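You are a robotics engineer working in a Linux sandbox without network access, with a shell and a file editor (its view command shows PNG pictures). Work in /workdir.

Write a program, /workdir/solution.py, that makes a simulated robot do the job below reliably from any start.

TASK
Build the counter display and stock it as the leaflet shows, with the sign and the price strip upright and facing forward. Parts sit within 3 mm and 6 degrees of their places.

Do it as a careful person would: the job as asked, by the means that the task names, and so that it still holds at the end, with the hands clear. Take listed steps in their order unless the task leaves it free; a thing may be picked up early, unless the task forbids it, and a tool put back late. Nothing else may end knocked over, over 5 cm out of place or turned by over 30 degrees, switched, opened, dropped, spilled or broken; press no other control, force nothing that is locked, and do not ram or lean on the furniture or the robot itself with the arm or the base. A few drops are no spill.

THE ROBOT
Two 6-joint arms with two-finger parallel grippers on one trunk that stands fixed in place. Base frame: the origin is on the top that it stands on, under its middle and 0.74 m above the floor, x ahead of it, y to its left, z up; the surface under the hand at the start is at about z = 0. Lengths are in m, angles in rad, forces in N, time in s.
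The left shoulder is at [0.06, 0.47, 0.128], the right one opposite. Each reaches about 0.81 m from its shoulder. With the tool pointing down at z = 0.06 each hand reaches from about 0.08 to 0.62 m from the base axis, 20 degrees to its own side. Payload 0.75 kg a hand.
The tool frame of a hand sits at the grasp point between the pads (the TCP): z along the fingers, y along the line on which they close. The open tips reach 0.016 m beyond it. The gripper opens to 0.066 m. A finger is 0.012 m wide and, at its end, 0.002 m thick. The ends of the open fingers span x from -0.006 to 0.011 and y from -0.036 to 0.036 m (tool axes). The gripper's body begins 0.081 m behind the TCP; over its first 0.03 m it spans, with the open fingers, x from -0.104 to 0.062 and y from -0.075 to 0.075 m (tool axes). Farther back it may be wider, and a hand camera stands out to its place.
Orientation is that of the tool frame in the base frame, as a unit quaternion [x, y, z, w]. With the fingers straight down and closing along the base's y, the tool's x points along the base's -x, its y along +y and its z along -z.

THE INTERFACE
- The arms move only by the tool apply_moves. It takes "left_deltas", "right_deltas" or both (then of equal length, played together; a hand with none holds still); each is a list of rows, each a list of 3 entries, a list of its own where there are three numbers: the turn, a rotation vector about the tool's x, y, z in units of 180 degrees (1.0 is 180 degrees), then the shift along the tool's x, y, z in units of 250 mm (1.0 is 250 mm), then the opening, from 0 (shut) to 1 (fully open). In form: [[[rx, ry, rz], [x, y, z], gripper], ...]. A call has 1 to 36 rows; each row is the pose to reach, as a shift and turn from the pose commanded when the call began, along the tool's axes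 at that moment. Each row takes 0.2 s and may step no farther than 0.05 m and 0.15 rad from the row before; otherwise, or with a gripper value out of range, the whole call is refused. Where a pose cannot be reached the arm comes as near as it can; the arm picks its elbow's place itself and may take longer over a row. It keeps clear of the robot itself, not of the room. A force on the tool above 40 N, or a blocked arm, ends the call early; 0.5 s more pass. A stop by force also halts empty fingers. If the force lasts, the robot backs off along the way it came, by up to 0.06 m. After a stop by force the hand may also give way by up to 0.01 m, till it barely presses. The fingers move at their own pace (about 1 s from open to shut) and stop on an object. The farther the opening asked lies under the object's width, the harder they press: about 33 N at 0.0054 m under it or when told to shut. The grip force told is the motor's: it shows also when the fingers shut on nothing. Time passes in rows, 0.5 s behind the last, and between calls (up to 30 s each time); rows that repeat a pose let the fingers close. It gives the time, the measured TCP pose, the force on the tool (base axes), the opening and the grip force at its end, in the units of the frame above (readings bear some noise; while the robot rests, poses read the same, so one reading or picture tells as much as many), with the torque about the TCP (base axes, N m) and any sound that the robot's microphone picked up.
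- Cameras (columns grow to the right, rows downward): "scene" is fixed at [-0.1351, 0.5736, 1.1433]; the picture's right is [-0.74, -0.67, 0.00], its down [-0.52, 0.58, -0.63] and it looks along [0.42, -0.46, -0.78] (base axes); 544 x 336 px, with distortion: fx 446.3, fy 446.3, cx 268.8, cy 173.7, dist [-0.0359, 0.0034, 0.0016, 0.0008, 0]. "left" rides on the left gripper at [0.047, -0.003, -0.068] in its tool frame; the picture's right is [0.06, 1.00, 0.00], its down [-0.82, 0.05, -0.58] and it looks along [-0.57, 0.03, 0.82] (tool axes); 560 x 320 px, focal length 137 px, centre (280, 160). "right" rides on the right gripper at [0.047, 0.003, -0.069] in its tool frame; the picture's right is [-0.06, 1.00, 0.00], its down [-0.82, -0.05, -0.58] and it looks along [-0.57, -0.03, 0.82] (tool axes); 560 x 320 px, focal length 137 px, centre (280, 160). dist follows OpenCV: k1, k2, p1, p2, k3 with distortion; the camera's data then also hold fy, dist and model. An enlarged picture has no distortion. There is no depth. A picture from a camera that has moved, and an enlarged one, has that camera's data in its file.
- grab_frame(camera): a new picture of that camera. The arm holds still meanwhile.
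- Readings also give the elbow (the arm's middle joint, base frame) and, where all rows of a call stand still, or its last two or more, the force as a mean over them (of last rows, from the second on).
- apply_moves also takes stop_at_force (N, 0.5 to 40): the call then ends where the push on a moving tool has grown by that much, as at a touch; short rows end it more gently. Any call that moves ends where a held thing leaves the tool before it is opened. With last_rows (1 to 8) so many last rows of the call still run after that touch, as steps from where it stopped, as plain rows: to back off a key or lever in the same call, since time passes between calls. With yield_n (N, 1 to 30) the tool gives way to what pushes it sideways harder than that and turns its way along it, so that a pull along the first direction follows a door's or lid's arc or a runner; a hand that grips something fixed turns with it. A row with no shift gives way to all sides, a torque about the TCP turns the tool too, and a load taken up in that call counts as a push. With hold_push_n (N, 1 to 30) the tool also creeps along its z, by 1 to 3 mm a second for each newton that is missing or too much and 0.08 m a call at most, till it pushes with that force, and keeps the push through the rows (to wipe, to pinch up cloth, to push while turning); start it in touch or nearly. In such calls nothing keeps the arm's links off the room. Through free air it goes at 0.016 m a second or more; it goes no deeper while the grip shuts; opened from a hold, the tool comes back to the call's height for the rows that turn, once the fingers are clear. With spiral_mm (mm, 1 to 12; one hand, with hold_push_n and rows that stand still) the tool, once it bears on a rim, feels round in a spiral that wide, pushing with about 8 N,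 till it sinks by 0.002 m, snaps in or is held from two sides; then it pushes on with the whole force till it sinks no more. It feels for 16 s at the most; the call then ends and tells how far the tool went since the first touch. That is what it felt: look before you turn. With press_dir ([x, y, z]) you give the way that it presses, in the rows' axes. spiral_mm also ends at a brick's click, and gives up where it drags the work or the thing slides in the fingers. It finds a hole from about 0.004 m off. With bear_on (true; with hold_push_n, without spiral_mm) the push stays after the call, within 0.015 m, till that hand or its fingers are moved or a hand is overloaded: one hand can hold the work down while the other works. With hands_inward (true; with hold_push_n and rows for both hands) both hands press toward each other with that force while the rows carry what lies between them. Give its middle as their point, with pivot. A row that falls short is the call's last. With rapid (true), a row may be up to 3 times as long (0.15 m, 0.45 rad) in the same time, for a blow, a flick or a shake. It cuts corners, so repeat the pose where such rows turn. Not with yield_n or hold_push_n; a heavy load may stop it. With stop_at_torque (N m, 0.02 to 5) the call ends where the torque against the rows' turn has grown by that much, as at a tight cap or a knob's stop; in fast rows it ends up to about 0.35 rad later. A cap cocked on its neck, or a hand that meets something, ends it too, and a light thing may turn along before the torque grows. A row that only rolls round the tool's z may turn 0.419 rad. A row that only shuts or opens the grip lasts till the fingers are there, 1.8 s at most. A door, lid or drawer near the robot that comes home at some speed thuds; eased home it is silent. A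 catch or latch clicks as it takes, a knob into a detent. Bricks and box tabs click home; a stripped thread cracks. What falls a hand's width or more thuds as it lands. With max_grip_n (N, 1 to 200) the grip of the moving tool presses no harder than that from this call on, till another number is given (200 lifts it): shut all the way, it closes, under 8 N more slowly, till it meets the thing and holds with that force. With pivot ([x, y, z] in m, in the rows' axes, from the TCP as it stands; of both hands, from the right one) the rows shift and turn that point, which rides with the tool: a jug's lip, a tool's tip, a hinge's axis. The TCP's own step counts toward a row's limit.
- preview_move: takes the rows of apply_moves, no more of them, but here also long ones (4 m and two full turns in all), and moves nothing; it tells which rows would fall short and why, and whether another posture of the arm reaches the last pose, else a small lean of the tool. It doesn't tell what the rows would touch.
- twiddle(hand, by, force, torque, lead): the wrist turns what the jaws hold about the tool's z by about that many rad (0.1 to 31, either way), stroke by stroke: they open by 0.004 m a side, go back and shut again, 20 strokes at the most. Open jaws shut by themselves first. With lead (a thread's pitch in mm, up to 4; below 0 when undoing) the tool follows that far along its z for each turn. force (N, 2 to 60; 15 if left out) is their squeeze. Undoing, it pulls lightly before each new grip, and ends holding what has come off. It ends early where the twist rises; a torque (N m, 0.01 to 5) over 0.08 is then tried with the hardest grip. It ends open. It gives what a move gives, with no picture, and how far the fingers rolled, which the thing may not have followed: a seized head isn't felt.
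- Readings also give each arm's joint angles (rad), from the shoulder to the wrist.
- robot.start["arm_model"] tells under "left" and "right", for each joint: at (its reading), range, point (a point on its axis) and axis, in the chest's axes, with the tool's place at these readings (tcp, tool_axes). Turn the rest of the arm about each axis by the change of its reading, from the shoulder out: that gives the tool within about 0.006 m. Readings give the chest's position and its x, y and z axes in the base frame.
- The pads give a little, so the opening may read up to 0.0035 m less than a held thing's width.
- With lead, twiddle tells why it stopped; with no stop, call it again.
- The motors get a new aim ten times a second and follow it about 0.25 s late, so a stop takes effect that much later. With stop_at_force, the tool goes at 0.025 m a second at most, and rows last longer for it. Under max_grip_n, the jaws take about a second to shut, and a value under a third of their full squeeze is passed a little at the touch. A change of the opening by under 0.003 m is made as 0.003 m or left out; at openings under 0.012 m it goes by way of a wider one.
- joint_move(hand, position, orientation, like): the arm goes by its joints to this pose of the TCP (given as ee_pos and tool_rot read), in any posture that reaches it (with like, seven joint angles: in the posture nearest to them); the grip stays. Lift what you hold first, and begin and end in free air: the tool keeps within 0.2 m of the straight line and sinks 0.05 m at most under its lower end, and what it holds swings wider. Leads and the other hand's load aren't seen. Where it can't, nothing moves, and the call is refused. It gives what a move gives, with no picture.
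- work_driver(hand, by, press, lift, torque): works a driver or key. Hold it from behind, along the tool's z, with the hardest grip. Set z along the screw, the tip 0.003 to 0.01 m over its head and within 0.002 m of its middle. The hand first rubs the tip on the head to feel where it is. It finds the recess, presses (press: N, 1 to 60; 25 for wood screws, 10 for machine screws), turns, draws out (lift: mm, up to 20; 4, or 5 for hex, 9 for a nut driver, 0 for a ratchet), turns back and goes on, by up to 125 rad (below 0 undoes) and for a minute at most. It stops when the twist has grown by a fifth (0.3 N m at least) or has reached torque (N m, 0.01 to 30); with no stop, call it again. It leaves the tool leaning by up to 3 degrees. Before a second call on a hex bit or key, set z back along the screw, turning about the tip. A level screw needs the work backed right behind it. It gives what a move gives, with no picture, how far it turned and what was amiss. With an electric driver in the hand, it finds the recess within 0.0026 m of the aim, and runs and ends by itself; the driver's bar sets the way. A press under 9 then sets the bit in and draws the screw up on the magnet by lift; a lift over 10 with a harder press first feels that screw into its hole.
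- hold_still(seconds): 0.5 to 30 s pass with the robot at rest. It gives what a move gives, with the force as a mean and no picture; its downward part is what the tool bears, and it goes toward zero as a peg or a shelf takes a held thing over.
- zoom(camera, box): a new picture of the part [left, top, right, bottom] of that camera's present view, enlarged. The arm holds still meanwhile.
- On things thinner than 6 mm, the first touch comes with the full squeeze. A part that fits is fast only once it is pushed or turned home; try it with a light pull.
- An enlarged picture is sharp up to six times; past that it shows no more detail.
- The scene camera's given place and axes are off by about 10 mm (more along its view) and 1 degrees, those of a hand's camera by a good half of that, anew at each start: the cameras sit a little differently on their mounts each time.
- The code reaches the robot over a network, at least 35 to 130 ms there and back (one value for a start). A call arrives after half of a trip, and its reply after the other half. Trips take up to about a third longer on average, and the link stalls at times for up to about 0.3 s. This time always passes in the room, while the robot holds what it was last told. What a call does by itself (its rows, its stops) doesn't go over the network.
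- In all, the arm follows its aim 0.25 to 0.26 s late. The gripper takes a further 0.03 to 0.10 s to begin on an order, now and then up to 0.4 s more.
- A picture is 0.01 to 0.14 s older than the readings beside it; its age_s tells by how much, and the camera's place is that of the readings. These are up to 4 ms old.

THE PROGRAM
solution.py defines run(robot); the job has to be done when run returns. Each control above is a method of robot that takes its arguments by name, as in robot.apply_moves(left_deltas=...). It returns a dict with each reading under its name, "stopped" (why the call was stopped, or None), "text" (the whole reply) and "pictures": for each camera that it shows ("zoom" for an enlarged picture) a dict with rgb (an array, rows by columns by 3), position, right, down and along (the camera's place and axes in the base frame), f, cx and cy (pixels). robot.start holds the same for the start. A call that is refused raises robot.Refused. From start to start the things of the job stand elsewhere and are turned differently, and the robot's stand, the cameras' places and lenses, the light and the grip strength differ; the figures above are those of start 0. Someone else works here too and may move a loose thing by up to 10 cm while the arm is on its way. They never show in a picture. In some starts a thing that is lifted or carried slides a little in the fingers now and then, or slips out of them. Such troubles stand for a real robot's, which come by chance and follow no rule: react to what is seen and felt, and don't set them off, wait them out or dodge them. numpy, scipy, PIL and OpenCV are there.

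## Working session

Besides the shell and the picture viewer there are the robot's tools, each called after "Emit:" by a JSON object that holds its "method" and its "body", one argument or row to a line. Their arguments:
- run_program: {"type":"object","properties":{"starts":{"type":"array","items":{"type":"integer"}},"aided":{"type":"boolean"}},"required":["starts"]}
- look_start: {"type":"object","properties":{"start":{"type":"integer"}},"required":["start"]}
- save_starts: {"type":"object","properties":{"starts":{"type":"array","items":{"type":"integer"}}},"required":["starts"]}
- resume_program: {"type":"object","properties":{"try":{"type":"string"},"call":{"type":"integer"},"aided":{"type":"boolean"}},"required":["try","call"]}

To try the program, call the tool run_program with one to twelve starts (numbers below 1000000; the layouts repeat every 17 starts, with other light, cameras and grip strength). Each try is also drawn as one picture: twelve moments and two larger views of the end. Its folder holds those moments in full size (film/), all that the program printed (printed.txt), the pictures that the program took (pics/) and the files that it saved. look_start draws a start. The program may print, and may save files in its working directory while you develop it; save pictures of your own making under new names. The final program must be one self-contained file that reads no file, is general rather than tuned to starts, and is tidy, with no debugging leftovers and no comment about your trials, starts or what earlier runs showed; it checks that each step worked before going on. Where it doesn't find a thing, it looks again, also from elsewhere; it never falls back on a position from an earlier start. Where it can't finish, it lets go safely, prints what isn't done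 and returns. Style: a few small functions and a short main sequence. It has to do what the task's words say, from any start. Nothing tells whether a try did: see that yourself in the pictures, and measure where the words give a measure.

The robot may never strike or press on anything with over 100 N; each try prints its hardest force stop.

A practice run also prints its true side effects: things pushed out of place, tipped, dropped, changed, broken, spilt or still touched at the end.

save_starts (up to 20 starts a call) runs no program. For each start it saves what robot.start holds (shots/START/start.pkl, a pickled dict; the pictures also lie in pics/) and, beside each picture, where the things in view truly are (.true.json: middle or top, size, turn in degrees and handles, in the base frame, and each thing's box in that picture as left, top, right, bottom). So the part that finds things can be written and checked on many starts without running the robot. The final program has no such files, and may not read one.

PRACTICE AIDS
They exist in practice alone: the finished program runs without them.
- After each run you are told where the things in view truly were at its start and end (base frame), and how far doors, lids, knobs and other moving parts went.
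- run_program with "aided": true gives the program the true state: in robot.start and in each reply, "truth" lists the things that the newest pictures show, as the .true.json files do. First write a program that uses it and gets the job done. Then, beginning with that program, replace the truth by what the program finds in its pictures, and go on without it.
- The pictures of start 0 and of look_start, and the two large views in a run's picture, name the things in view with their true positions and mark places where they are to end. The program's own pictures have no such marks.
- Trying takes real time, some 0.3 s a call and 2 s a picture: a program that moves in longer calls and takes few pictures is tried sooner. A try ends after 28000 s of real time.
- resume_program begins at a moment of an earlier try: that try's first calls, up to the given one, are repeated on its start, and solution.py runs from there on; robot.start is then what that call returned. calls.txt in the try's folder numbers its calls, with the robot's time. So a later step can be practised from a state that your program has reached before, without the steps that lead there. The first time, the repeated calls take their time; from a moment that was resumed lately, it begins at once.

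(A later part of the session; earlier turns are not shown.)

Emit:
{"method": "run_program", "body": {
  "starts": [8,57,1,70,83,77,68,74,80,75,71,89],
  "aided": true
}}

```text
start 8: the program ran to its end; ended at 1295 s after 746 calls; force stops 0; side effects: none; picture: runs/024_start8/film.png
truly, at the start (base frame, m): stepped side middle [0.301, 0.361, 0.076], turned 0.0 degrees; stepped side middle [0.371, 0.361, 0.076], turned 0.0 degrees; blue header sign middle [0.441, 0.365, 0.047], turned -90.0 degrees; yellow price strip middle [0.241, 0.365, 0.022], turned -90.0 degrees; white step board middle [0.124, -0.186, 0.007], turned -38.0 degrees; green step board middle [0.291, -0.21, 0.007], turned -92.0 degrees; red balm jar middle [0.26, -0.368, 0.017], turned -171.0 degrees; sealed spray middle [0.575, 0.062, 0.039], turned 120.0 degrees; orange balm jar middle [0.493, 0.018, 0.017], turned -79.0 degrees; sealed spray middle [0.451, 0.14, 0.039], turned -108.0 degrees; teal balm jar middle [0.355, -0.379, 0.017], turned -12.0 degrees; sealed spray middle [0.422, -0.133, 0.039], turned -179.0 degrees; purple balm jar middle [0.141, 0.129, 0.017], turned -138.0 degrees; sealed spray middle [0.452, -0.336, 0.039], turned 27.0 degrees; display plinth middle [0.316, 0.08, 0.01], turned -90.0 degrees; display leaflet middle [0.597, -0.247, 0.133], turned -91.0 degrees
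truly, at the end (base frame, m): stepped side middle [0.327, -0.025, 0.078], turned -90.0 degrees; stepped side middle [0.327, 0.185, 0.078], turned -90.0 degrees; blue header sign middle [0.377, 0.08, 0.153], turned -90.0 degrees; yellow price strip middle [0.252, 0.081, 0.024], turned -90.0 degrees; white step board middle [0.292, 0.08, 0.049], turned -90.0 degrees; green step board middle [0.341, 0.079, 0.089], turned -90.0 degrees; red balm jar middle [0.292, 0.154, 0.064], turned -94.0 degrees; sealed spray middle [0.34, 0.103, 0.126], turned -122.0 degrees; orange balm jar middle [0.292, 0.105, 0.064], turned -123.0 degrees; sealed spray middle [0.34, 0.154, 0.126], turned -2.0 degrees; teal balm jar middle [0.292, 0.055, 0.064], turned -175.0 degrees; sealed spray middle [0.341, 0.055, 0.126], turned -141.0 degrees; purple balm jar middle [0.293, 0.004, 0.064], turned 19.0 degrees; sealed spray middle [0.341, 0.004, 0.126], turned 155.0 degrees; blue coupling middle [0.311, -0.612, 0.008], turned 90.0 degrees; black plug middle [0.421, -0.615, 0.007], turned 90.0 degrees

start 57: the program ran to its end; ended at 1341 s after 721 calls; force stops 0; side effects: none; picture: runs/024_start57/film.png
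truly, at the start (base frame, m): stepped side middle [0.301, 0.261, 0.076], turned 0.0 degrees; stepped side middle [0.371, 0.261, 0.076], turned 0.0 degrees; blue header sign middle [0.441, 0.265, 0.047], turned -90.0 degrees; yellow price strip middle [0.241, 0.265, 0.022], turned -90.0 degrees; white step board middle [0.217, -0.313, 0.007], turned -84.0 degrees; green step board middle [0.299, -0.329, 0.007], turned -91.0 degrees; red balm jar middle [0.137, -0.053, 0.017], turned 162.0 degrees; sealed spray middle [0.465, 0.024, 0.039], turned -104.0 degrees; orange balm jar middle [0.058, -0.214, 0.017], turned -100.0 degrees; sealed spray middle [0.538, -0.096, 0.039], turned 143.0 degrees; teal balm jar middle [0.435, -0.134, 0.017], turned 154.0 degrees; sealed spray middle [0.356, -0.347, 0.039], turned -4.0 degrees; purple balm jar middle [0.383, -0.248, 0.017], turned -169.0 degrees; sealed spray middle [0.362, -0.437, 0.039], turned 20.0 degrees; display plinth middle [0.316, -0.02, 0.01], turned -90.0 degrees; display leaflet middle [0.593, -0.349, 0.133], turned -91.0 degrees
truly, at the end (base frame, m): stepped side middle [0.327, -0.126, 0.078], turned -90.0 degrees; stepped side middle [0.327, 0.084, 0.078], turned -90.0 degrees; blue header sign middle [0.377, -0.023, 0.153], turned -90.0 degrees; yellow price strip middle [0.251, -0.021, 0.024], turned -90.0 degrees; white step board middle [0.292, -0.021, 0.049], turned -90.0 degrees; green step board middle [0.34, -0.021, 0.089], turned -90.0 degrees; red balm jar middle [0.292, 0.055, 0.064], turned 54.0 degrees; sealed spray middle [0.34, 0.053, 0.126], turned -28.0 degrees; orange balm jar middle [0.292, 0.004, 0.064], turned 101.0 degrees; sealed spray middle [0.341, 0.004, 0.126], turned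 -147.0 degrees; teal balm jar middle [0.293, -0.046, 0.064], turned 68.0 degrees; sealed spray middle [0.341, -0.046, 0.126], turned 176.0 degrees; purple balm jar middle [0.293, -0.096, 0.064], turned 130.0 degrees; sealed spray middle [0.34, -0.097, 0.126], turned -173.0 degrees; spindle middle [0.436, 0.6, 0.048], turned 90.0 degrees; green crossbar middle [0.336, 0.63, 0.008], turned -86.0 degrees

start 1: the program ran to its end; ended at 1497 s after 804 calls; force stops 0; side effects: none; picture: runs/024_start1/film.png
truly, at the start (base frame, m): stepped side middle [0.351, 0.211, 0.076], turned 0.0 degrees; stepped side middle [0.421, 0.211, 0.076], turned 0.0 degrees; blue header sign middle [0.491, 0.215, 0.047], turned -90.0 degrees; yellow price strip middle [0.291, 0.215, 0.022], turned -90.0 degrees; white step board middle [0.235, -0.365, 0.007], turned 113.0 degrees; green step board middle [0.381, -0.353, 0.007], turned -102.0 degrees; red balm jar middle [0.189, -0.093, 0.017], turned -31.0 degrees; sealed spray middle [0.475, -0.444, 0.039], turned 137.0 degrees; orange balm jar middle [0.517, 0.035, 0.017], turned 65.0 degrees; sealed spray middle [0.515, -0.029, 0.039], turned 50.0 degrees; teal balm jar middle [0.518, -0.101, 0.017], turned -139.0 degrees; sealed spray middle [0.487, -0.371, 0.039], turned -63.0 degrees; purple balm jar middle [0.488, -0.239, 0.017], turned -109.0 degrees; sealed spray middle [0.37, -0.515, 0.039], turned -171.0 degrees; display plinth middle [0.366, -0.07, 0.01], turned -90.0 degrees; spindle middle [0.486, 0.55, 0.048], turned 90.0 degrees
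truly, at the end (base frame, m): stepped side middle [0.378, -0.176, 0.078], turned -90.0 degrees; stepped side middle [0.378, 0.034, 0.078], turned -90.0 degrees; blue header sign middle [0.428, -0.07, 0.153], turned -90.0 degrees; yellow price strip middle [0.303, -0.072, 0.024], turned -90.0 degrees; white step board middle [0.343, -0.071, 0.049], turned -90.0 degrees; green step board middle [0.392, -0.07, 0.089], turned -90.0 degrees; red balm jar middle [0.343, 0.003, 0.064], turned 74.0 degrees; sealed spray middle [0.393, -0.096, 0.126], turned -80.0 degrees; orange balm jar middle [0.343, -0.046, 0.064], turned 149.0 degrees; sealed spray middle [0.393, 0.005, 0.126], turned -41.0 degrees; teal balm jar middle [0.344, -0.096, 0.064], turned -104.0 degrees; sealed spray middle [0.393, -0.046, 0.126], turned 81.0 degrees; purple balm jar middle [0.343, -0.146, 0.064], turned -155.0 degrees; sealed spray middle [0.392, -0.146, 0.126], turned 42.0 degrees; spindle middle [0.486, 0.55, 0.048], turned 90.0 degrees; green crossbar middle [0.386, 0.58, 0.008], turned -86.0 degrees
Trouble: the left arm was stopped: stopped in row 8 (left hand): the held thing left the tool; the commanded pose is now the measured one

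start 70: the program ran to its end; ended at 1155 s after 641 calls; force stops 0; side effects: none; picture: runs/024_start70/film.png
truly, at the start (base frame, m): stepped side middle [0.301, 0.311, 0.076], turned 0.0 degrees; stepped side middle [0.371, 0.311, 0.076], turned 0.0 degrees; blue header sign middle [0.441, 0.315, 0.047], turned -90.0 degrees; yellow price strip middle [0.241, 0.315, 0.022], turned -90.0 degrees; white step board middle [0.255, -0.292, 0.007], turned -98.0 degrees; green step board middle [0.362, -0.247, 0.007], turned -93.0 degrees; red balm jar middle [0.053, -0.268, 0.017], turned 117.0 degrees; sealed spray middle [0.558, -0.013, 0.039], turned 83.0 degrees; orange balm jar middle [0.36, -0.47, 0.017], turned 11.0 degrees; sealed spray middle [0.429, -0.397, 0.039], turned 155.0 degrees; teal balm jar middle [0.086, -0.163, 0.017], turned 98.0 degrees; sealed spray middle [0.151, -0.045, 0.039], turned -164.0 degrees; purple balm jar middle [0.451, -0.216, 0.017], turned 5.0 degrees; sealed spray middle [0.481, 0.037, 0.039], turned -147.0 degrees; display plinth middle [0.316, 0.03, 0.01], turned -90.0 degrees; display leaflet middle [0.594, -0.275, 0.133], turned -89.0 degrees
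truly, at the end (base frame, m): stepped side middle [0.328, -0.076, 0.078], turned -90.0 degrees; stepped side middle [0.327, 0.134, 0.078], turned -90.0 degrees; blue header sign middle [0.377, 0.029, 0.153], turned -90.0 degrees; yellow price strip middle [0.252, 0.028, 0.024], turned -90.0 degrees; white step board middle [0.292, 0.029, 0.049], turned -89.0 degrees; green step board middle [0.342, 0.03, 0.089], turned -90.0 degrees; red balm jar middle [0.292, 0.105, 0.064], turned -23.0 degrees; sealed spray middle [0.343, 0.004, 0.126], turned 173.0 degrees; orange balm jar middle [0.292, 0.055, 0.064], turned -139.0 degrees; sealed spray middle [0.343, -0.045, 0.126], turned -65.0 degrees; teal balm jar middle [0.293, 0.004, 0.064], turned -53.0 degrees; sealed spray middle [0.342, 0.105, 0.126], turned 116.0 degrees; purple balm jar middle [0.294, -0.045, 0.064], turned 136.0 degrees; sealed spray middle [0.343, 0.054, 0.126], turned -7.0 degrees; spindle middle [0.436, 0.65, 0.048], turned 90.0 degrees; green crossbar middle [0.336, 0.68, 0.008], turned -86.0 degrees

start 83: the program ran to its end; ended at 1361 s after 729 calls; force stops 0; side effects: none; picture: runs/024_start83/film.png
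truly, at the start (base frame, m): stepped side middle [0.301, 0.261, 0.076], turned 0.0 degrees; stepped side middle [0.371, 0.261, 0.076], turned 0.0 degrees; blue header sign middle [0.441, 0.265, 0.047], turned -90.0 degrees; yellow price strip middle [0.241, 0.265, 0.022], turned -90.0 degrees; white step board middle [0.23, -0.302, 0.007], turned -94.0 degrees; green step board middle [0.316, -0.3, 0.007], turned -88.0 degrees; red balm jar middle [0.404, -0.267, 0.017], turned 18.0 degrees; sealed spray middle [0.487, 0.031, 0.039], turned -160.0 degrees; orange balm jar middle [0.415, -0.409, 0.017], turned -11.0 degrees; sealed spray middle [0.153, -0.259, 0.039], turned -73.0 degrees; teal balm jar middle [0.361, -0.478, 0.017], turned -117.0 degrees; sealed spray middle [0.389, -0.352, 0.039], turned -2.0 degrees; purple balm jar middle [0.089, -0.207, 0.017], turned 134.0 degrees; sealed spray middle [0.438, -0.118, 0.039], turned 137.0 degrees; display plinth middle [0.316, -0.02, 0.01], turned -90.0 degrees; display leaflet middle [0.587, -0.32, 0.133], turned -90.0 degrees
truly, at the end (base frame, m): stepped side middle [0.329, -0.126, 0.078], turned -89.0 degrees; stepped side middle [0.326, 0.084, 0.078], turned -89.0 degrees; blue header sign middle [0.378, -0.021, 0.153], turned -89.0 degrees; yellow price strip middle [0.252, -0.022, 0.024], turned -89.0 degrees; white step board middle [0.292, -0.021, 0.049], turned 91.0 degrees; green step board middle [0.342, -0.021, 0.089], turned -89.0 degrees; red balm jar middle [0.292, 0.055, 0.064], turned 159.0 degrees; sealed spray middle [0.342, 0.054, 0.126], turned -100.0 degrees; orange balm jar middle [0.292, 0.005, 0.064], turned 120.0 degrees; sealed spray middle [0.342, -0.045, 0.126], turned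 138.0 degrees; teal balm jar middle [0.293, -0.046, 0.064], turned 34.0 degrees; sealed spray middle [0.342, -0.095, 0.126], turned 148.0 degrees; purple balm jar middle [0.293, -0.095, 0.064], turned -15.0 degrees; sealed spray middle [0.342, 0.005, 0.126], turned 78.0 degrees; spindle middle [0.436, 0.6, 0.048], turned 90.0 degrees; green crossbar middle [0.336, 0.63, 0.008], turned -86.0 degrees

start 77: the program ran to its end; ended at 1323 s after 724 calls; force stops 0; side effects: none; picture: runs/024_start77/film.png
truly, at the start (base frame, m): stepped side middle [0.351, 0.261, 0.076], turned 0.0 degrees; stepped side middle [0.421, 0.261, 0.076], turned 0.0 degrees; blue header sign middle [0.491, 0.265, 0.047], turned -90.0 degrees; yellow price strip middle [0.291, 0.265, 0.022], turned -90.0 degrees; white step board middle [0.161, -0.248, 0.007], turned -81.0 degrees; green step board middle [0.349, -0.309, 0.007], turned -88.0 degrees; red balm jar middle [0.431, -0.349, 0.017], turned 49.0 degrees; sealed spray middle [0.235, 0.108, 0.039], turned 70.0 degrees; orange balm jar middle [0.483, -0.084, 0.017], turned -64.0 degrees; sealed spray middle [0.253, -0.195, 0.039], turned -111.0 degrees; teal balm jar middle [0.428, -0.265, 0.017], turned -175.0 degrees; sealed spray middle [0.583, -0.048, 0.039], turned 110.0 degrees; purple balm jar middle [0.495, 0.043, 0.017], turned 90.0 degrees; sealed spray middle [0.495, -0.266, 0.039], turned 52.0 degrees; display plinth middle [0.366, -0.02, 0.01], turned -90.0 degrees; display leaflet middle [0.637, -0.32, 0.133], turned -90.0 degrees
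truly, at the end (base frame, m): stepped side middle [0.378, -0.126, 0.078], turned -89.0 degrees; stepped side middle [0.376, 0.084, 0.078], turned -89.0 degrees; blue header sign middle [0.427, -0.021, 0.153], turned -89.0 degrees; yellow price strip middle [0.301, -0.022, 0.024], turned -89.0 degrees; white step board middle [0.342, -0.021, 0.049], turned -89.0 degrees; green step board middle [0.392, -0.021, 0.089], turned -89.0 degrees; red balm jar middle [0.342, 0.055, 0.064], turned 179.0 degrees; sealed spray middle [0.392, 0.053, 0.126], turned 161.0 degrees; orange balm jar middle [0.343, 0.004, 0.064], turned -114.0 degrees; sealed spray middle [0.393, -0.046, 0.126], turned 10.0 degrees; teal balm jar middle [0.343, -0.045, 0.064], turned 125.0 degrees; sealed spray middle [0.392, 0.003, 0.126], turned -159.0 degrees; purple balm jar middle [0.344, -0.095, 0.064], turned 80.0 degrees; sealed spray middle [0.394, -0.096, 0.126], turned 93.0 degrees; spindle middle [0.486, 0.6, 0.048], turned 90.0 degrees; green crossbar middle [0.386, 0.63, 0.008], turned -86.0 degrees

start 68: the program ran to its end; ended at 1414 s after 774 calls; force stops 0; side effects: none; picture: runs/024_start68/film.png
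truly, at the start (base frame, m): stepped side middle [0.351, 0.211, 0.076], turned 0.0 degrees; stepped side middle [0.421, 0.211, 0.076], turned 0.0 degrees; blue header sign middle [0.491, 0.215, 0.047], turned -90.0 degrees; yellow price strip middle [0.291, 0.215, 0.022], turned -90.0 degrees; white step board middle [0.275, -0.361, 0.007], turned -90.0 degrees; green step board middle [0.356, -0.357, 0.007], turned -86.0 degrees; red balm jar middle [0.52, -0.027, 0.017], turned -156.0 degrees; sealed spray middle [0.597, -0.049, 0.039], turned 31.0 degrees; orange balm jar middle [0.089, -0.102, 0.017], turned 78.0 degrees; sealed spray middle [0.508, -0.115, 0.039], turned -76.0 degrees; teal balm jar middle [0.452, -0.467, 0.017], turned -98.0 degrees; sealed spray middle [0.461, -0.55, 0.039], turned -166.0 degrees; purple balm jar middle [0.468, -0.284, 0.017], turned -47.0 degrees; sealed spray middle [0.184, -0.191, 0.039], turned -44.0 degrees; display plinth middle [0.366, -0.07, 0.01], turned -90.0 degrees; display leaflet middle [0.647, -0.365, 0.133], turned -89.0 degrees
truly, at the end (base frame, m): stepped side middle [0.379, -0.176, 0.078], turned -90.0 degrees; stepped side middle [0.379, 0.034, 0.078], turned -90.0 degrees; blue header sign middle [0.429, -0.071, 0.153], turned -90.0 degrees; yellow price strip middle [0.303, -0.072, 0.024], turned -90.0 degrees; white step board middle [0.344, -0.071, 0.049], turned 90.0 degrees; green step board middle [0.394, -0.07, 0.089], turned 90.0 degrees; red balm jar middle [0.345, 0.003, 0.064], turned 91.0 degrees; sealed spray middle [0.395, -0.045, 0.126], turned 26.0 degrees; orange balm jar middle [0.345, -0.046, 0.064], turned -105.0 degrees; sealed spray middle [0.395, -0.095, 0.126], turned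 -9.0 degrees; teal balm jar middle [0.345, -0.096, 0.064], turned 38.0 degrees; sealed spray middle [0.395, -0.145, 0.126], turned -29.0 degrees; purple balm jar middle [0.345, -0.146, 0.064], turned -70.0 degrees; sealed spray middle [0.395, 0.005, 0.126], turned 84.0 degrees; green crossbar middle [0.386, 0.58, 0.008], turned -86.0 degrees; white plunger middle [0.296, 0.67, 0.018], turned 90.0 degrees

start 74: the program ran to its end; ended at 1376 s after 742 calls; force stops 0; side effects: none; picture: runs/024_start74/film.png
truly, at the start (base frame, m): stepped side middle [0.301, 0.261, 0.076], turned 0.0 degrees; stepped side middle [0.371, 0.261, 0.076], turned 0.0 degrees; blue header sign middle [0.441, 0.265, 0.047], turned -90.0 degrees; yellow price strip middle [0.241, 0.265, 0.022], turned -90.0 degrees; white step board middle [0.217, -0.313, 0.007], turned -84.0 degrees; green step board middle [0.299, -0.329, 0.007], turned -91.0 degrees; red balm jar middle [0.137, -0.053, 0.017], turned 162.0 degrees; sealed spray middle [0.465, 0.024, 0.039], turned -104.0 degrees; orange balm jar middle [0.058, -0.214, 0.017], turned -100.0 degrees; sealed spray middle [0.538, -0.096, 0.039], turned 143.0 degrees; teal balm jar middle [0.435, -0.134, 0.017], turned 154.0 degrees; sealed spray middle [0.356, -0.347, 0.039], turned -4.0 degrees; purple balm jar middle [0.383, -0.248, 0.017], turned -169.0 degrees; sealed spray middle [0.362, -0.437, 0.039], turned 20.0 degrees; display plinth middle [0.316, -0.02, 0.01], turned -90.0 degrees; display leaflet middle [0.593, -0.349, 0.133], turned -91.0 degrees
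truly, at the end (base frame, m): stepped side middle [0.329, -0.124, 0.078], turned -90.0 degrees; stepped side middle [0.327, 0.086, 0.078], turned -90.0 degrees; blue header sign middle [0.378, -0.019, 0.153], turned -89.0 degrees; yellow price strip middle [0.253, -0.021, 0.024], turned -90.0 degrees; white step board middle [0.293, -0.019, 0.049], turned 91.0 degrees; green step board middle [0.343, -0.019, 0.089], turned 90.0 degrees; red balm jar middle [0.292, 0.056, 0.064], turned -98.0 degrees; sealed spray middle [0.343, 0.055, 0.126], turned -23.0 degrees; orange balm jar middle [0.293, 0.007, 0.064], turned 101.0 degrees; sealed spray middle [0.344, 0.007, 0.126], turned -146.0 degrees; teal balm jar middle [0.293, -0.044, 0.064], turned 75.0 degrees; sealed spray middle [0.344, -0.043, 0.126], turned 176.0 degrees; purple balm jar middle [0.294, -0.093, 0.064], turned -139.0 degrees; sealed spray middle [0.345, -0.093, 0.126], turned -170.0 degrees; spindle middle [0.436, 0.6, 0.048], turned 90.0 degrees; green crossbar middle [0.336, 0.63, 0.008], turned -86.0 degrees

start 80: the program ran to its end; ended at 1367 s after 716 calls; force stops 0; side effects: none; picture: runs/024_start80/film.png
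truly, at the start (base frame, m): stepped side middle [0.301, 0.261, 0.076], turned 0.0 degrees; stepped side middle [0.371, 0.261, 0.076], turned 0.0 degrees; blue header sign middle [0.441, 0.265, 0.047], turned -90.0 degrees; yellow price strip middle [0.241, 0.265, 0.022], turned -90.0 degrees; white step board middle [0.095, -0.174, 0.007], turned 77.0 degrees; green step board middle [0.306, -0.29, 0.007], turned -87.0 degrees; red balm jar middle [0.404, -0.389, 0.017], turned -2.0 degrees; sealed spray middle [0.498, 0.006, 0.039], turned -83.0 degrees; orange balm jar middle [0.191, 0.058, 0.017], turned -101.0 degrees; sealed spray middle [0.563, 0.032, 0.039], turned 151.0 degrees; teal balm jar middle [0.44, -0.46, 0.017], turned -75.0 degrees; sealed spray middle [0.441, -0.009, 0.039], turned -76.0 degrees; purple balm jar middle [0.43, -0.276, 0.017], turned -15.0 degrees; sealed spray middle [0.227, -0.405, 0.039], turned 69.0 degrees; display plinth middle [0.316, -0.02, 0.01], turned -90.0 degrees; display leaflet middle [0.585, -0.29, 0.133], turned -89.0 degrees
truly, at the end (base frame, m): stepped side middle [0.328, -0.126, 0.078], turned -90.0 degrees; stepped side middle [0.327, 0.083, 0.078], turned -90.0 degrees; blue header sign middle [0.377, -0.02, 0.153], turned -90.0 degrees; yellow price strip middle [0.251, -0.022, 0.024], turned -90.0 degrees; white step board middle [0.292, -0.021, 0.049], turned -90.0 degrees; green step board middle [0.341, -0.022, 0.089], turned 90.0 degrees; red balm jar middle [0.292, 0.054, 0.064], turned 145.0 degrees; sealed spray middle [0.34, -0.047, 0.126], turned 3.0 degrees; orange balm jar middle [0.293, 0.004, 0.064], turned -174.0 degrees; sealed spray middle [0.341, 0.003, 0.126], turned -142.0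 degrees; teal balm jar middle [0.292, -0.046, 0.064], turned 32.0 degrees; sealed spray middle [0.341, 0.054, 0.126], turned -70.0 degrees; purple balm jar middle [0.293, -0.096, 0.064], turned 23.0 degrees; sealed spray middle [0.341, -0.097, 0.126], turned -84.0 degrees; spindle middle [0.436, 0.6, 0.048], turned 90.0 degrees; green crossbar middle [0.336, 0.63, 0.008], turned -86.0 degrees

start 75: the program ran to its end; ended at 1284 s after 681 calls; force stops 0; side effects: none; picture: runs/024_start75/film.png
truly, at the start (base frame, m): stepped side middle [0.351, 0.311, 0.076], turned 0.0 degrees; stepped side middle [0.421, 0.311, 0.076], turned 0.0 degrees; blue header sign middle [0.491, 0.315, 0.047], turned -90.0 degrees; yellow price strip middle [0.291, 0.315, 0.022], turned -90.0 degrees; white step board middle [0.137, -0.221, 0.007], turned 65.0 degrees; green step board middle [0.374, -0.309, 0.007], turned -88.0 degrees; red balm jar middle [0.528, -0.024, 0.017], turned 6.0 degrees; sealed spray middle [0.577, 0.051, 0.039], turned -166.0 degrees; orange balm jar middle [0.506, 0.11, 0.017], turned 113.0 degrees; sealed spray middle [0.442, -0.227, 0.039], turned -39.0 degrees; teal balm jar middle [0.455, -0.342, 0.017], turned 174.0 degrees; sealed spray middle [0.156, -0.025, 0.039], turned -103.0 degrees; purple balm jar middle [0.489, -0.166, 0.017], turned -21.0 degrees; sealed spray middle [0.455, -0.286, 0.039], turned -20.0 degrees; display plinth middle [0.366, 0.03, 0.01], turned -90.0 degrees; display leaflet middle [0.646, -0.293, 0.133], turned -89.0 degrees
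truly, at the end (base frame, m): stepped side middle [0.378, -0.075, 0.078], turned -90.0 degrees; stepped side middle [0.378, 0.135, 0.078], turned -90.0 degrees; blue header sign middle [0.427, 0.029, 0.153], turned -90.0 degrees; yellow price strip middle [0.302, 0.03, 0.024], turned -90.0 degrees; white step board middle [0.343, 0.031, 0.049], turned -90.0 degrees; green step board middle [0.392, 0.031, 0.089], turned -90.0 degrees; red balm jar middle [0.343, 0.107, 0.064], turned -74.0 degrees; sealed spray middle [0.393, 0.057, 0.126], turned -66.0 degrees; orange balm jar middle [0.344, 0.055, 0.064], turned -107.0 degrees; sealed spray middle [0.392, 0.006, 0.126], turned 22.0 degrees; teal balm jar middle [0.343, 0.007, 0.064], turned -97.0 degrees; sealed spray middle [0.393, 0.105, 0.126], turned -4.0 degrees; purple balm jar middle [0.344, -0.043, 0.064], turned -71.0 degrees; sealed spray middle [0.393, -0.044, 0.126], turned 131.0 degrees; spindle middle [0.486, 0.65, 0.048], turned 90.0 degrees; blue coupling middle [0.361, -0.662, 0.008], turned 90.0 degrees

start 71: the program ran to its end; ended at 1264 s after 678 calls; force stops 0; side effects: none; picture: runs/024_start71/film.png
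truly, at the start (base frame, m): stepped side middle [0.251, 0.361, 0.076], turned 0.0 degrees; stepped side middle [0.321, 0.361, 0.076], turned 0.0 degrees; blue header sign middle [0.391, 0.365, 0.047], turned -90.0 degrees; yellow price strip middle [0.191, 0.365, 0.022], turned -90.0 degrees; white step board middle [0.04, -0.195, 0.007], turned 101.0 degrees; green step board middle [0.256, -0.2, 0.007], turned -88.0 degrees; red balm jar middle [0.389, -0.008, 0.017], turned 35.0 degrees; sealed spray middle [0.396, 0.182, 0.039], turned -56.0 degrees; orange balm jar middle [0.409, 0.061, 0.017], turned 157.0 degrees; sealed spray middle [0.149, -0.137, 0.039], turned 172.0 degrees; teal balm jar middle [0.376, -0.287, 0.017], turned -30.0 degrees; sealed spray middle [0.381, -0.391, 0.039], turned -71.0 degrees; purple balm jar middle [0.249, -0.374, 0.017], turned -151.0 degrees; sealed spray middle [0.171, -0.214, 0.039], turned -34.0 degrees; display plinth middle [0.266, 0.08, 0.01], turned -90.0 degrees; display leaflet middle [0.533, -0.223, 0.133], turned -90.0 degrees
truly, at the end (base frame, m): stepped side middle [0.278, -0.025, 0.078], turned -90.0 degrees; stepped side middle [0.278, 0.185, 0.078], turned -90.0 degrees; blue header sign middle [0.328, 0.08, 0.153], turned -90.0 degrees; yellow price strip middle [0.201, 0.081, 0.024], turned -90.0 degrees; white step board middle [0.243, 0.08, 0.049], turned 90.0 degrees; green step board middle [0.291, 0.08, 0.089], turned -90.0 degrees; red balm jar middle [0.242, 0.155, 0.064], turned 16.0 degrees; sealed spray middle [0.292, 0.155, 0.126], turned 98.0 degrees; orange balm jar middle [0.243, 0.106, 0.064], turned -51.0 degrees; sealed spray middle [0.291, 0.106, 0.126], turned 46.0 degrees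; teal balm jar middle [0.242, 0.056, 0.064], turned 124.0 degrees; sealed spray middle [0.292, 0.004, 0.126], turned 63.0 degrees; purple balm jar middle [0.243, 0.005, 0.064], turned 61.0 degrees; sealed spray middle [0.292, 0.055, 0.126], turned -170.0 degrees; blue coupling middle [0.261, -0.612, 0.008], turned 90.0 degrees; black plug middle [0.371, -0.615, 0.007], turned 90.0 degrees

start 89: the program ran to its end; ended at 1355 s after 726 calls; force stops 0; side effects: none; picture: runs/024_start89/film.png
truly, at the start (base frame, m): stepped side middle [0.351, 0.211, 0.076], turned 0.0 degrees; stepped side middle [0.421, 0.211, 0.076], turned 0.0 degrees; blue header sign middle [0.491, 0.215, 0.047], turned -90.0 degrees; yellow price strip middle [0.291, 0.215, 0.022], turned -90.0 degrees; white step board middle [0.221, -0.371, 0.007], turned 118.0 degrees; green step board middle [0.35, -0.35, 0.007], turned -89.0 degrees; red balm jar middle [0.497, -0.102, 0.017], turned 94.0 degrees; sealed spray middle [0.462, -0.315, 0.039], turned -71.0 degrees; orange balm jar middle [0.561, 0.075, 0.017], turned -52.0 degrees; sealed spray middle [0.162, -0.171, 0.039], turned 55.0 degrees; teal balm jar middle [0.476, -0.537, 0.017], turned 114.0 degrees; sealed spray middle [0.465, -0.372, 0.039], turned 14.0 degrees; purple balm jar middle [0.487, -0.237, 0.017], turned 168.0 degrees; sealed spray middle [0.48, -0.428, 0.039], turned -142.0 degrees; display plinth middle [0.366, -0.07, 0.01], turned -90.0 degrees; display leaflet middle [0.631, -0.42, 0.133], turned -90.0 degrees
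truly, at the end (base frame, m): stepped side middle [0.378, -0.175, 0.078], turned -90.0 degrees; stepped side middle [0.378, 0.035, 0.078], turned -90.0 degrees; blue header sign middle [0.428, -0.07, 0.153], turned -90.0 degrees; yellow price strip middle [0.302, -0.07, 0.024], turned -90.0 degrees; white step board middle [0.342, -0.069, 0.049], turned -90.0 degrees; green step board middle [0.393, -0.069, 0.089], turned -90.0 degrees; red balm jar middle [0.343, 0.006, 0.064], turned -165.0 degrees; sealed spray middle [0.394, -0.044, 0.126], turned -11.0 degrees; orange balm jar middle [0.342, -0.045, 0.064], turned 7.0 degrees; sealed spray middle [0.394, 0.006, 0.126], turned -168.0 degrees; teal balm jar middle [0.343, -0.093, 0.064], turned 104.0 degrees; sealed spray middle [0.394, -0.095, 0.126], turned 104.0 degrees; purple balm jar middle [0.343, -0.143, 0.064], turned -162.0 degrees; sealed spray middle [0.393, -0.144, 0.126], turned -100.0 degrees; green crossbar middle [0.386, 0.58, 0.008], turned -86.0 degrees; white plunger middle [0.296, 0.67, 0.018], turned 90.0 degrees
```

```bash
cd /workdir && grep -n -B8 -A48 "left the tool" runs/024_start1/log.txt | grep -v '#0\|#1\|truth' | cut -c1-170 | head -90
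```

```text
257- 815 pick look 0.98 [-0.4 -1.1 0.0 | -0.0 -0.0 -0.1]
259- 817 pick look 0.97 [0.1 -0.1 0.0 | 0.0 0.0 0.0]
261- 818 pick look 0.96 [-0.0 0.0 -0.0 | -0.0 0.0 0.0]
263- 819 grip 0.003 [-0.5 -0.1 0.5 | -0.2 -0.0 0.0]
264- 821 ! [] [0.166 0.386 1.593 0.911 1.236 1.388] [0.167 0.332 1.557 0.899 1.261 1.424]
265: 821 Trouble: the left arm was stopped: stopped in row 8 (left hand): the held thing left the tool; the commanded pose is now the measured one
283- 899    seek sign 0.27 0.42 [0.496 0.236 0.004]
284- 900    seek spray 0.3 0.57 [ 0.175 -0.191 -0.   ]
285- 900    seek spray 0.52 0.55 [ 0.176 -0.188  0.   ]
286- 901    seek spray 0.3 0.43 [ 0.518 -0.356  0.   ]
287- 902    seek spray 0.52 0.42 [ 0.516 -0.356  0.   ]
288- 903    seek spray 0.3 0.42 [ 0.51  -0.429  0.   ]
289- 903    seek spray 0.54 0.42 [ 0.508 -0.428  0.   ]
290- 904    seek spray 0.3 0.39 [ 0.409 -0.507  0.   ]
291- 905    seek spray 0.48 0.38 [ 0.408 -0.504  0.   ]
292- 905    seek red jar 0.3 0.68 [ 0.204 -0.093  0.   ]
293- 906    seek orange jar 0.3 0.59 [ 0.526  0.052 -0.001]
294- 906    seek orange jar 0.48 0.58 [0.528 0.052 0.   ]
295- 907    seek teal jar 0.3 0.52 [ 0.133  0.039 -0.001]
296- 907    seek teal jar 0.58 0.61 [0.132 0.04  0.   ]
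297- 908    seek purple jar 0.3 0.69 [ 0.512 -0.223 -0.   ]
298- 910   at sign (array([0.133, 0.292, 0.046]), 'up 1.00')
299- 910   at spray (array([-0.216, -0.118,  0.038]), 'up 1.00')
300- 910   at spray (array([ 0.12 , -0.305,  0.038]), 'up 1.00')
301- 910   at spray (array([ 0.107, -0.379,  0.038]), 'up 1.00')
302- 910   at spray (array([ 0.   , -0.449,  0.038]), 'up 1.00')
303- 910   at red jar (array([-0.179, -0.022,  0.016]), 'up 1.00')
304- 910   at orange jar (array([0.152, 0.104, 0.015]), 'up 1.00')
305- 910   at teal jar (array([-0.242,  0.115,  0.016]), 'up 1.00')
306- 910   at purple jar (array([ 0.121, -0.171,  0.016]), 'up 1.00')
307- 910   leaflet [ 0.181 -0.292]
308- 910 == purple jar right 0.19 direct 0.19 tilt -30 [ 0.  0. 25.] None
309- 911 == teal jar right 0.26 direct 0.26 tilt -30 [ 0.  0. 25.] None
310- 912 == orange jar left 1.29 direct 1.29 tilt -30 [ 0.  0. 25.] None
311- 913 == red jar left 0.16 direct 0.16 tilt -30 [ 0.  0. 25.] None
312- 914 == spray right 0.38 direct 0.38 tilt -30 [ 0.  0. 28.] None
313- 914 == spray right 0.34 direct 0.34 tilt -30 [ 0.  0. 28.] None
```

```bash
cd /workdir && for d in runs/024_*; do echo "$d pecks $(grep -c peck $d/log.txt) heights $(grep -c heights $d/log.txt) visit $(grep -c visit $d/log.txt) stand $(grep -c ' stand ' $d/log.txt) reviews $(grep -c 'review.pkl\|[0-9]review' $d/log.txt) T $(tail -1 $d/log.txt | cut -c1-5)"; grep ' true ' $d/log.txt | sed -n '1p;$p' | cut -c1-190; done; grep -A1 "stand\|stood\|EXP" runs/024_start8/log.txt | grep -v '#\|^--' | cut -c1-140
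```

```text
runs/024_start1 pecks 21 heights 32 visit 0 stand 0 reviews 1 T 1748 
 986 true {'L': (0.378, 0.034, -90.0), 'R': (0.378, -0.176, -90.0), 'b': (0.427, -0.07, -90.0), 'd': (0.366, -0.071, -90.0)} est [1.8 0.1 0.2 | 0.2 -0.9 -0.1]
1748 true {'L': (0.378, 0.034, -90.0), 'R': (0.378, -0.176, -90.0), 'b': (0.428, -0.07, -90.0), 'd': (0.366, -0.071, -90.0)} est [1.2 0.5 0.2 | -0.0 -0.1 0.2]
runs/024_start57 pecks 16 heights 31 visit 0 stand 0 reviews 1 T 1680 
 838 true {'L': (0.326, 0.084, -90.0), 'R': (0.326, -0.126, -90.0), 'b': (0.376, -0.023, -90.0), 'd': (0.315, -0.021, -90.0)} est [1.3 -1.6 0.3 | -0.1 -0.3 -0.0]
1680 true {'L': (0.327, 0.084, -90.0), 'R': (0.327, -0.126, -90.0), 'b': (0.377, -0.023, -90.0), 'd': (0.315, -0.021, -90.0)} est [1.4 -1.9 0.8 | -0.1 -0.1 -0.2]
runs/024_start68 pecks 20 heights 33 visit 0 stand 0 reviews 1 T 1687 
 919 true {'L': (0.379, 0.034, -90.0), 'R': (0.379, -0.176, -90.0), 'b': (0.429, -0.071, -90.0), 'd': (0.368, -0.071, -90.0)} est [0.3 -0.7 0.3 | 0.1 -0.2 -0.1]
1687 true {'L': (0.379, 0.034, -90.0), 'R': (0.379, -0.176, -90.0), 'b': (0.429, -0.071, -90.0), 'd': (0.368, -0.071, -90.0)} est [1.2 0.1 0.9 | -0.1 1.0 -0.1]
runs/024_start70 pecks 15 heights 29 visit 0 stand 0 reviews 1 T 1458 
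 687 true {'L': (0.326, 0.134, -90.0), 'R': (0.328, -0.076, -90.0), 'b': (0.377, 0.029, -90.0), 'd': (0.316, 0.029, -90.0)} est [1.9 -0.4 -0.8 | -0.0 -0.3 0.1]
1458 true {'L': (0.327, 0.134, -90.0), 'R': (0.328, -0.076, -90.0), 'b': (0.377, 0.029, -90.0), 'd': (0.316, 0.029, -90.0)} est [1.3 0.4 0.2 | -0.1 -0.7 -0.0]
runs/024_start71 pecks 15 heights 30 visit 0 stand 0 reviews 1 T 1580 
 807 true {'L': (0.277, 0.185, -90.0), 'R': (0.278, -0.025, -90.0), 'b': (0.328, 0.08, -90.0), 'd': (0.266, 0.08, -90.0)} est [1.4 0.4 -0.3 | 0.1 -0.4 0.1]
1580 true {'L': (0.278, 0.185, -90.0), 'R': (0.278, -0.025, -90.0), 'b': (0.328, 0.08, -90.0), 'd': (0.266, 0.08, -90.0)} est [2.1 -0.1 -0.6 | 0.3 -0.0 0.2]
runs/024_start74 pecks 21 heights 35 visit 0 stand 0 reviews 1 T 1758 
 920 true {'L': (0.327, 0.085, -89.0), 'R': (0.328, -0.125, -90.0), 'b': (0.377, -0.02, -90.0), 'd': (0.317, -0.02, -90.0)} est [1.9 -0.1 -1.1 | -0.1 -0.1 -0.1]
1758 true {'L': (0.327, 0.086, -90.0), 'R': (0.329, -0.124, -90.0), 'b': (0.378, -0.019, -89.0), 'd': (0.317, -0.02, -90.0)} est [1.5 -0.1 0.2 | -0.2 -0.3 -0.2]
runs/024_start75 pecks 14 heights 29 visit 0 stand 0 reviews 1 T 1528 
 743 true {'L': (0.377, 0.135, -90.0), 'R': (0.377, -0.075, -90.0), 'b': (0.426, 0.029, -90.0), 'd': (0.366, 0.03, -90.0)} est [0.6 -1.3 0.7 | 0.1 -0.6 -0.2]
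1528 true {'L': (0.378, 0.135, -90.0), 'R': (0.378, -0.075, -90.0), 'b': (0.427, 0.029, -90.0), 'd': (0.366, 0.03, -90.0)} est [1.0 -0.3 0.8 | 0.0 -0.3 -0.4]
runs/024_start77 pecks 16 heights 31 visit 0 stand 0 reviews 1 T 1630 
 806 true {'L': (0.375, 0.083, -90.0), 'R': (0.377, -0.126, -89.0), 'b': (0.426, -0.021, -89.0), 'd': (0.365, -0.022, -89.0)} est [1.4 -1.5 -0.7 | -0.1 -0.1 -0.0]
1630 true {'L': (0.376, 0.084, -89.0), 'R': (0.378, -0.126, -89.0), 'b': (0.427, -0.021, -89.0), 'd': (0.365, -0.022, -89.0)} est [1.2 0.0 0.9 | -0.1 -0.1 -0.4]
runs/024_start8 pecks 14 heights 28 visit 0 stand 8 reviews 1 T 1593 
 834 true {'L': (0.327, 0.185, -90.0), 'R': (0.326, -0.025, -90.0), 'b': (0.377, 0.08, -90.0), 'd': (0.316, 0.08, -90.0)} est [-0.5 0.1 0.4 | 0.1 -0.1 -0.2]
1593 true {'L': (0.327, 0.185, -90.0), 'R': (0.327, -0.025, -90.0), 'b': (0.377, 0.08, -90.0), 'd': (0.316, 0.08, -90.0)} est [1.2 -0.4 0.2 | 0.2 0.5 0.1]
runs/024_start80 pecks 16 heights 30 visit 0 stand 0 reviews 1 T 1577 
 811 true {'L': (0.327, 0.083, -90.0), 'R': (0.328, -0.127, -90.0), 'b': (0.377, -0.02, -90.0), 'd': (0.316, -0.022, -90.0)} est [0.8 1.3 0.2 | -0.0 -0.3 0.1]
1577 true {'L': (0.327, 0.083, -90.0), 'R': (0.328, -0.126, -90.0), 'b': (0.377, -0.02, -90.0), 'd': (0.316, -0.022, -90.0)} est [1.1 1.0 0.3 | 0.1 -0.3 -0.1]
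runs/024_start83 pecks 22 heights 33 visit 0 stand 0 reviews 1 T 1641 
 832 true {'L': (0.326, 0.083, -89.0), 'R': (0.328, -0.127, -89.0), 'b': (0.377, -0.022, -89.0), 'd': (0.316, -0.022, -89.0)} est [0.5 0.6 1.0 | 0.0 0.2 0.1]
1641 true {'L': (0.326, 0.084, -89.0), 'R': (0.329, -0.126, -89.0), 'b': (0.378, -0.021, -89.0), 'd': (0.316, -0.022, -89.0)} est [1.3 0.3 0.2 | -0.2 -0.2 -0.4]
runs/024_start89 pecks 16 heights 31 visit 0 stand 0 reviews 1 T 1704 
 899 true {'L': (0.377, 0.035, -90.0), 'R': (0.378, -0.175, -90.0), 'b': (0.427, -0.07, -90.0), 'd': (0.366, -0.07, -90.0)} est [1.2 -1.1 -0.2 | -0.0 0.1 0.0]
1704 true {'L': (0.378, 0.035, -90.0), 'R': (0.378, -0.175, -90.0), 'b': (0.428, -0.07, -90.0), 'd': (0.366, -0.07, -90.0)} est [1.2 -0.3 0.1 | 0.1 -0.3 0.1]
 334 stand right side [0.166 0.244 0.069] [-20.3 -0.1 6.8 | 0.0 20.7 0.3]
 346 stood [0.2 -3.1 1.2 | -0.7 0.1 -0.1] 6.5 0.0057
 350   held 0 [-4.8 0.2 1.8 | 0.5 4.6 0.5] right side 0.66 
 350 EXP after [-5.4 0.1 2.7 | 0.5 4.6 0.5]
 355 stand right side [0.171 0.222 0.067] [15.8 0.4 -0.2 | 0.4 -15.4 0.6]
 366 stood [-3.3 -0.0 -1.5 | 0.2 0.4 0.0] 6.6 0.0057
 370   held 0 [1.0 0.4 1.2 | 0.3 -0.2 0.5] right side 0.87 
 370 EXP after [0.3 0.1 3.0 | 0.3 -0.2 0.5]
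 377   held 0 [0.4 -0.4 0.3 | -0.3 -0.4 -0.1] right side 0.79 
 430 stand left side [0.189 0.165 0.068] [-14.6 0.7 4.8 | 0.7 14.7 -0.2]
 446 stood [-0.9 -4.2 1.7 | -0.7 0.5 0.1] 4.7 0.0057
 451   held 0 [-9.5 0.9 7.0 | 0.8 13.3 0.1] left side 0.82 
 451 EXP after [-12.9 0.8 7.8 | 0.8 13.3 0.1]
 453 stand left side [0.19  0.148 0.066] [6.6 0.7 -0.6 | 0.7 -6.7 0.2]
 464 stood [-1.2 -1.6 -2.2 | -0.2 0.4 -0.0] 6.3 0.0054
 468   held 0 [6.5 0.2 4.3 | 0.5 -7.9 0.1] left side 0.80 
 468 EXP after [6.1 0.3 8.6 | 0.5 -7.9 0.1]
 474   held 0 [0.5 -0.1 1.5 | -0.1 0.3 0.1] left side 0.47 
 670 stand price strip [0.135 0.084 0.042] [-0.0 11.5 1.9 | 20.2 -0.0 0.2]
 684 stood [-1.0 0.2 -1.6 | 0.0 0.1 -0.0] 6.9 0.0036
 687   held 0 [-0.0 0.9 -0.5 | -0.7 -0.0 0.3] price strip 0.96 
 687 EXP after [0.0 0.5 0.3 | -0.7 -0.0 0.3]
 688 stand price strip [0.18  0.087 0.044] [-0.0 -12.0 1.8 | -20.7 0.0 0.3]
 704 stood [-0.3 0.4 -2.0 | -0.1 0.0 -0.0] 6.4 0.0036
 708   held 0 [0.0 -0.5 -0.0 | -0.9 0.0 0.1] price strip 0.61 
 708 EXP after [0.1 0.4 0.3 | -0.9 0.0 0.1]
 712   held 0 [0.0 0.2 2.3 | 1.7 -0.0 0.1] price strip 0.96 
 762 stand sign [0.5   0.219 0.092] [0.3 32.8 7.9 | 23.6 -0.2 -0.0]
 775 stood [-0.0 -0.8 -4.3 | -0.2 -0.1 -0.2] 6.4 0.0036
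 779   held 0 [0.1 10.3 4.6 | 7.4 0.1 0.0] sign 0.96 
 779 EXP after [-0.5 12.8 -1.9 | 7.4 0.1 0.0]
 779 stand sign [0.489 0.177 0.087] [-0.1 -17.3 1.3 | -12.6 0.1 0.0]
 789 stood [0.5 -0.0 -3.8 | -0.2 -0.2 -0.2] 7.1 0.0036
 793   held 0 [-0.1 5.4 -2.8 | 2.2 -0.1 0.3] sign 0.96 
 793 EXP after [-0.5 8.2 -5.7 | 2.2 -0.1 0.3]
 799   held 0 [0.0 0.2 0.6 | -0.9 0.0 0.0] sign 0.97 
```

```bash
cd /workdir && ls runs | sed 's/_.*//' | uniq -c | tr '\n' ' '; echo; grep -l "left the tool" runs/*/log.txt runs/*/printed.txt 2>/dev/null; for f in $(grep -l "left the tool" runs/*/log.txt); do echo $f; grep -v '#0\|#1' $f | grep -B7 "left the tool" | grep -v "pick look" | cut -c1-130 | head -12; done; grep -h "Trouble" runs/01[5-9]*/log.txt runs/02[014]*/log.txt | cut -c6-70 | sort | uniq -c | sort -rn | head -30
```

```text
      1 002       1 003       2 004       1 005       1 006       1 007       1 008       1 009       1 010       1 011       2 012       1 013       1 014       8 015       6 016      12 017       1 018      10 019      12 020      10 021      12 022      12 024 
runs/017_start9/log.txt
runs/020_start1/log.txt
runs/024_start1/log.txt
runs/017_start9/printed.txt
runs/020_start1/printed.txt
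runs/024_start1/printed.txt
runs/017_start9/log.txt
1256 heights 0.4 0.7 [-0.4 -0.6 0.6 | -0.3 0.3 -0.4]
1265 left 0.84 [-0.1 -0.8 0.9 | -0.6 -0.3 0.2]
1267 == teal jar right 0.3 direct 0.3 tilt -40 [ 0.  0. 25.] None
1281 grip 0.0348 [1.7 2.3 -0.0 | -0.2 -0.1 -0.5]
1282 ! [] [0.247 0.152 2.142 0.981 0.651 1.419] [0.245 0.119 2.13  0.991 0.66  1.41 ]
1282 Trouble: the right arm was stopped: stopped in row 5 (right hand): the held thing left the tool; the commanded pose is now th
runs/020_start1/log.txt
 640 grip 0.0475 [-1.6 0.5 0.9 | -0.2 -0.1 0.1]
 642   held 0 [0.1 0.8 -0.2 | 0.1 0.4 0.0] green board 0.99 
 644 stand green board 0.88 [ 0.369 -0.368  0.018] [-0.1 -3.0 0.7 | -18.0 0.4 -0.0]
 647 ! [] [ 0.438 -0.029  2.    -0.105  1.329 -0.948] [ 0.496  0.061  2.049 -0.149  1.256 -0.812]
 647 Trouble: the right arm was stopped: stopped in row 8 (right hand): the held thing left the tool; the commanded pose is now th
runs/024_start1/log.txt
 804 left 0.79 [2.6 -1.0 0.7 | 0.1 -3.9 -0.0]
 804 == sign left 0.74 direct 0.74 tilt -50 [ 0. 25. 76.] None
 819 grip 0.003 [-0.5 -0.1 0.5 | -0.2 -0.0 0.0]
 821 ! [] [0.166 0.386 1.593 0.911 1.236 1.388] [0.167 0.332 1.557 0.899 1.261 1.424]
 821 Trouble: the left arm was stopped: stopped in row 8 (left hand): the held thing left the tool; the commanded pose is now the 
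     17 Trouble: the right arm was stopped: out of reach
     15 Trouble: the spray is not where it was
     13 Trouble: neither arm can take the white board to its place
     12 Trouble: neither arm can take the price strip to its place
      7 Trouble: the white board is not where it was
      7 Trouble: neither arm can take the right side to its place
      6 Trouble: the right side can not be set down as it is held
      6 Trouble: the left side or the plinth is not where it should be
      6 Trouble: neither arm can take the teal jar to its place
      6 Trouble: neither arm can take the spray to its place
      6 Trouble: neither arm can take the left side to its place
      4 Trouble: the left arm was stopped: out of reach
      4 Trouble: the green board is not where it was
      3 Trouble: the sign does not go in
      3 Trouble: the right side or the display is not where it should be
      3 Trouble: the left arm was stopped: stopped in row 3 (left hand): 
      2 Trouble: there is no clear way for the right arm
      2 Trouble: the spray did not stay where it was put
      2 Trouble: the sign is not where it was
      2 Trouble: the sign has not been found
      2 Trouble: the purple jar is not where it was
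      2 Trouble: the price strip is not where it was
      2 Trouble: the orange jar can not be set down as it is held
      2 Trouble: the fingers did not close on the spray
      2 Trouble: neither arm can take the orange jar to its place
      1 Trouble: the white board does not go in
      1 Trouble: the white board can not be set down as it is held
      1 Trouble: the teal jar is not where it was
      1 Trouble: the spray does not go in
      1 Trouble: the sign or the display is not where it should be
```

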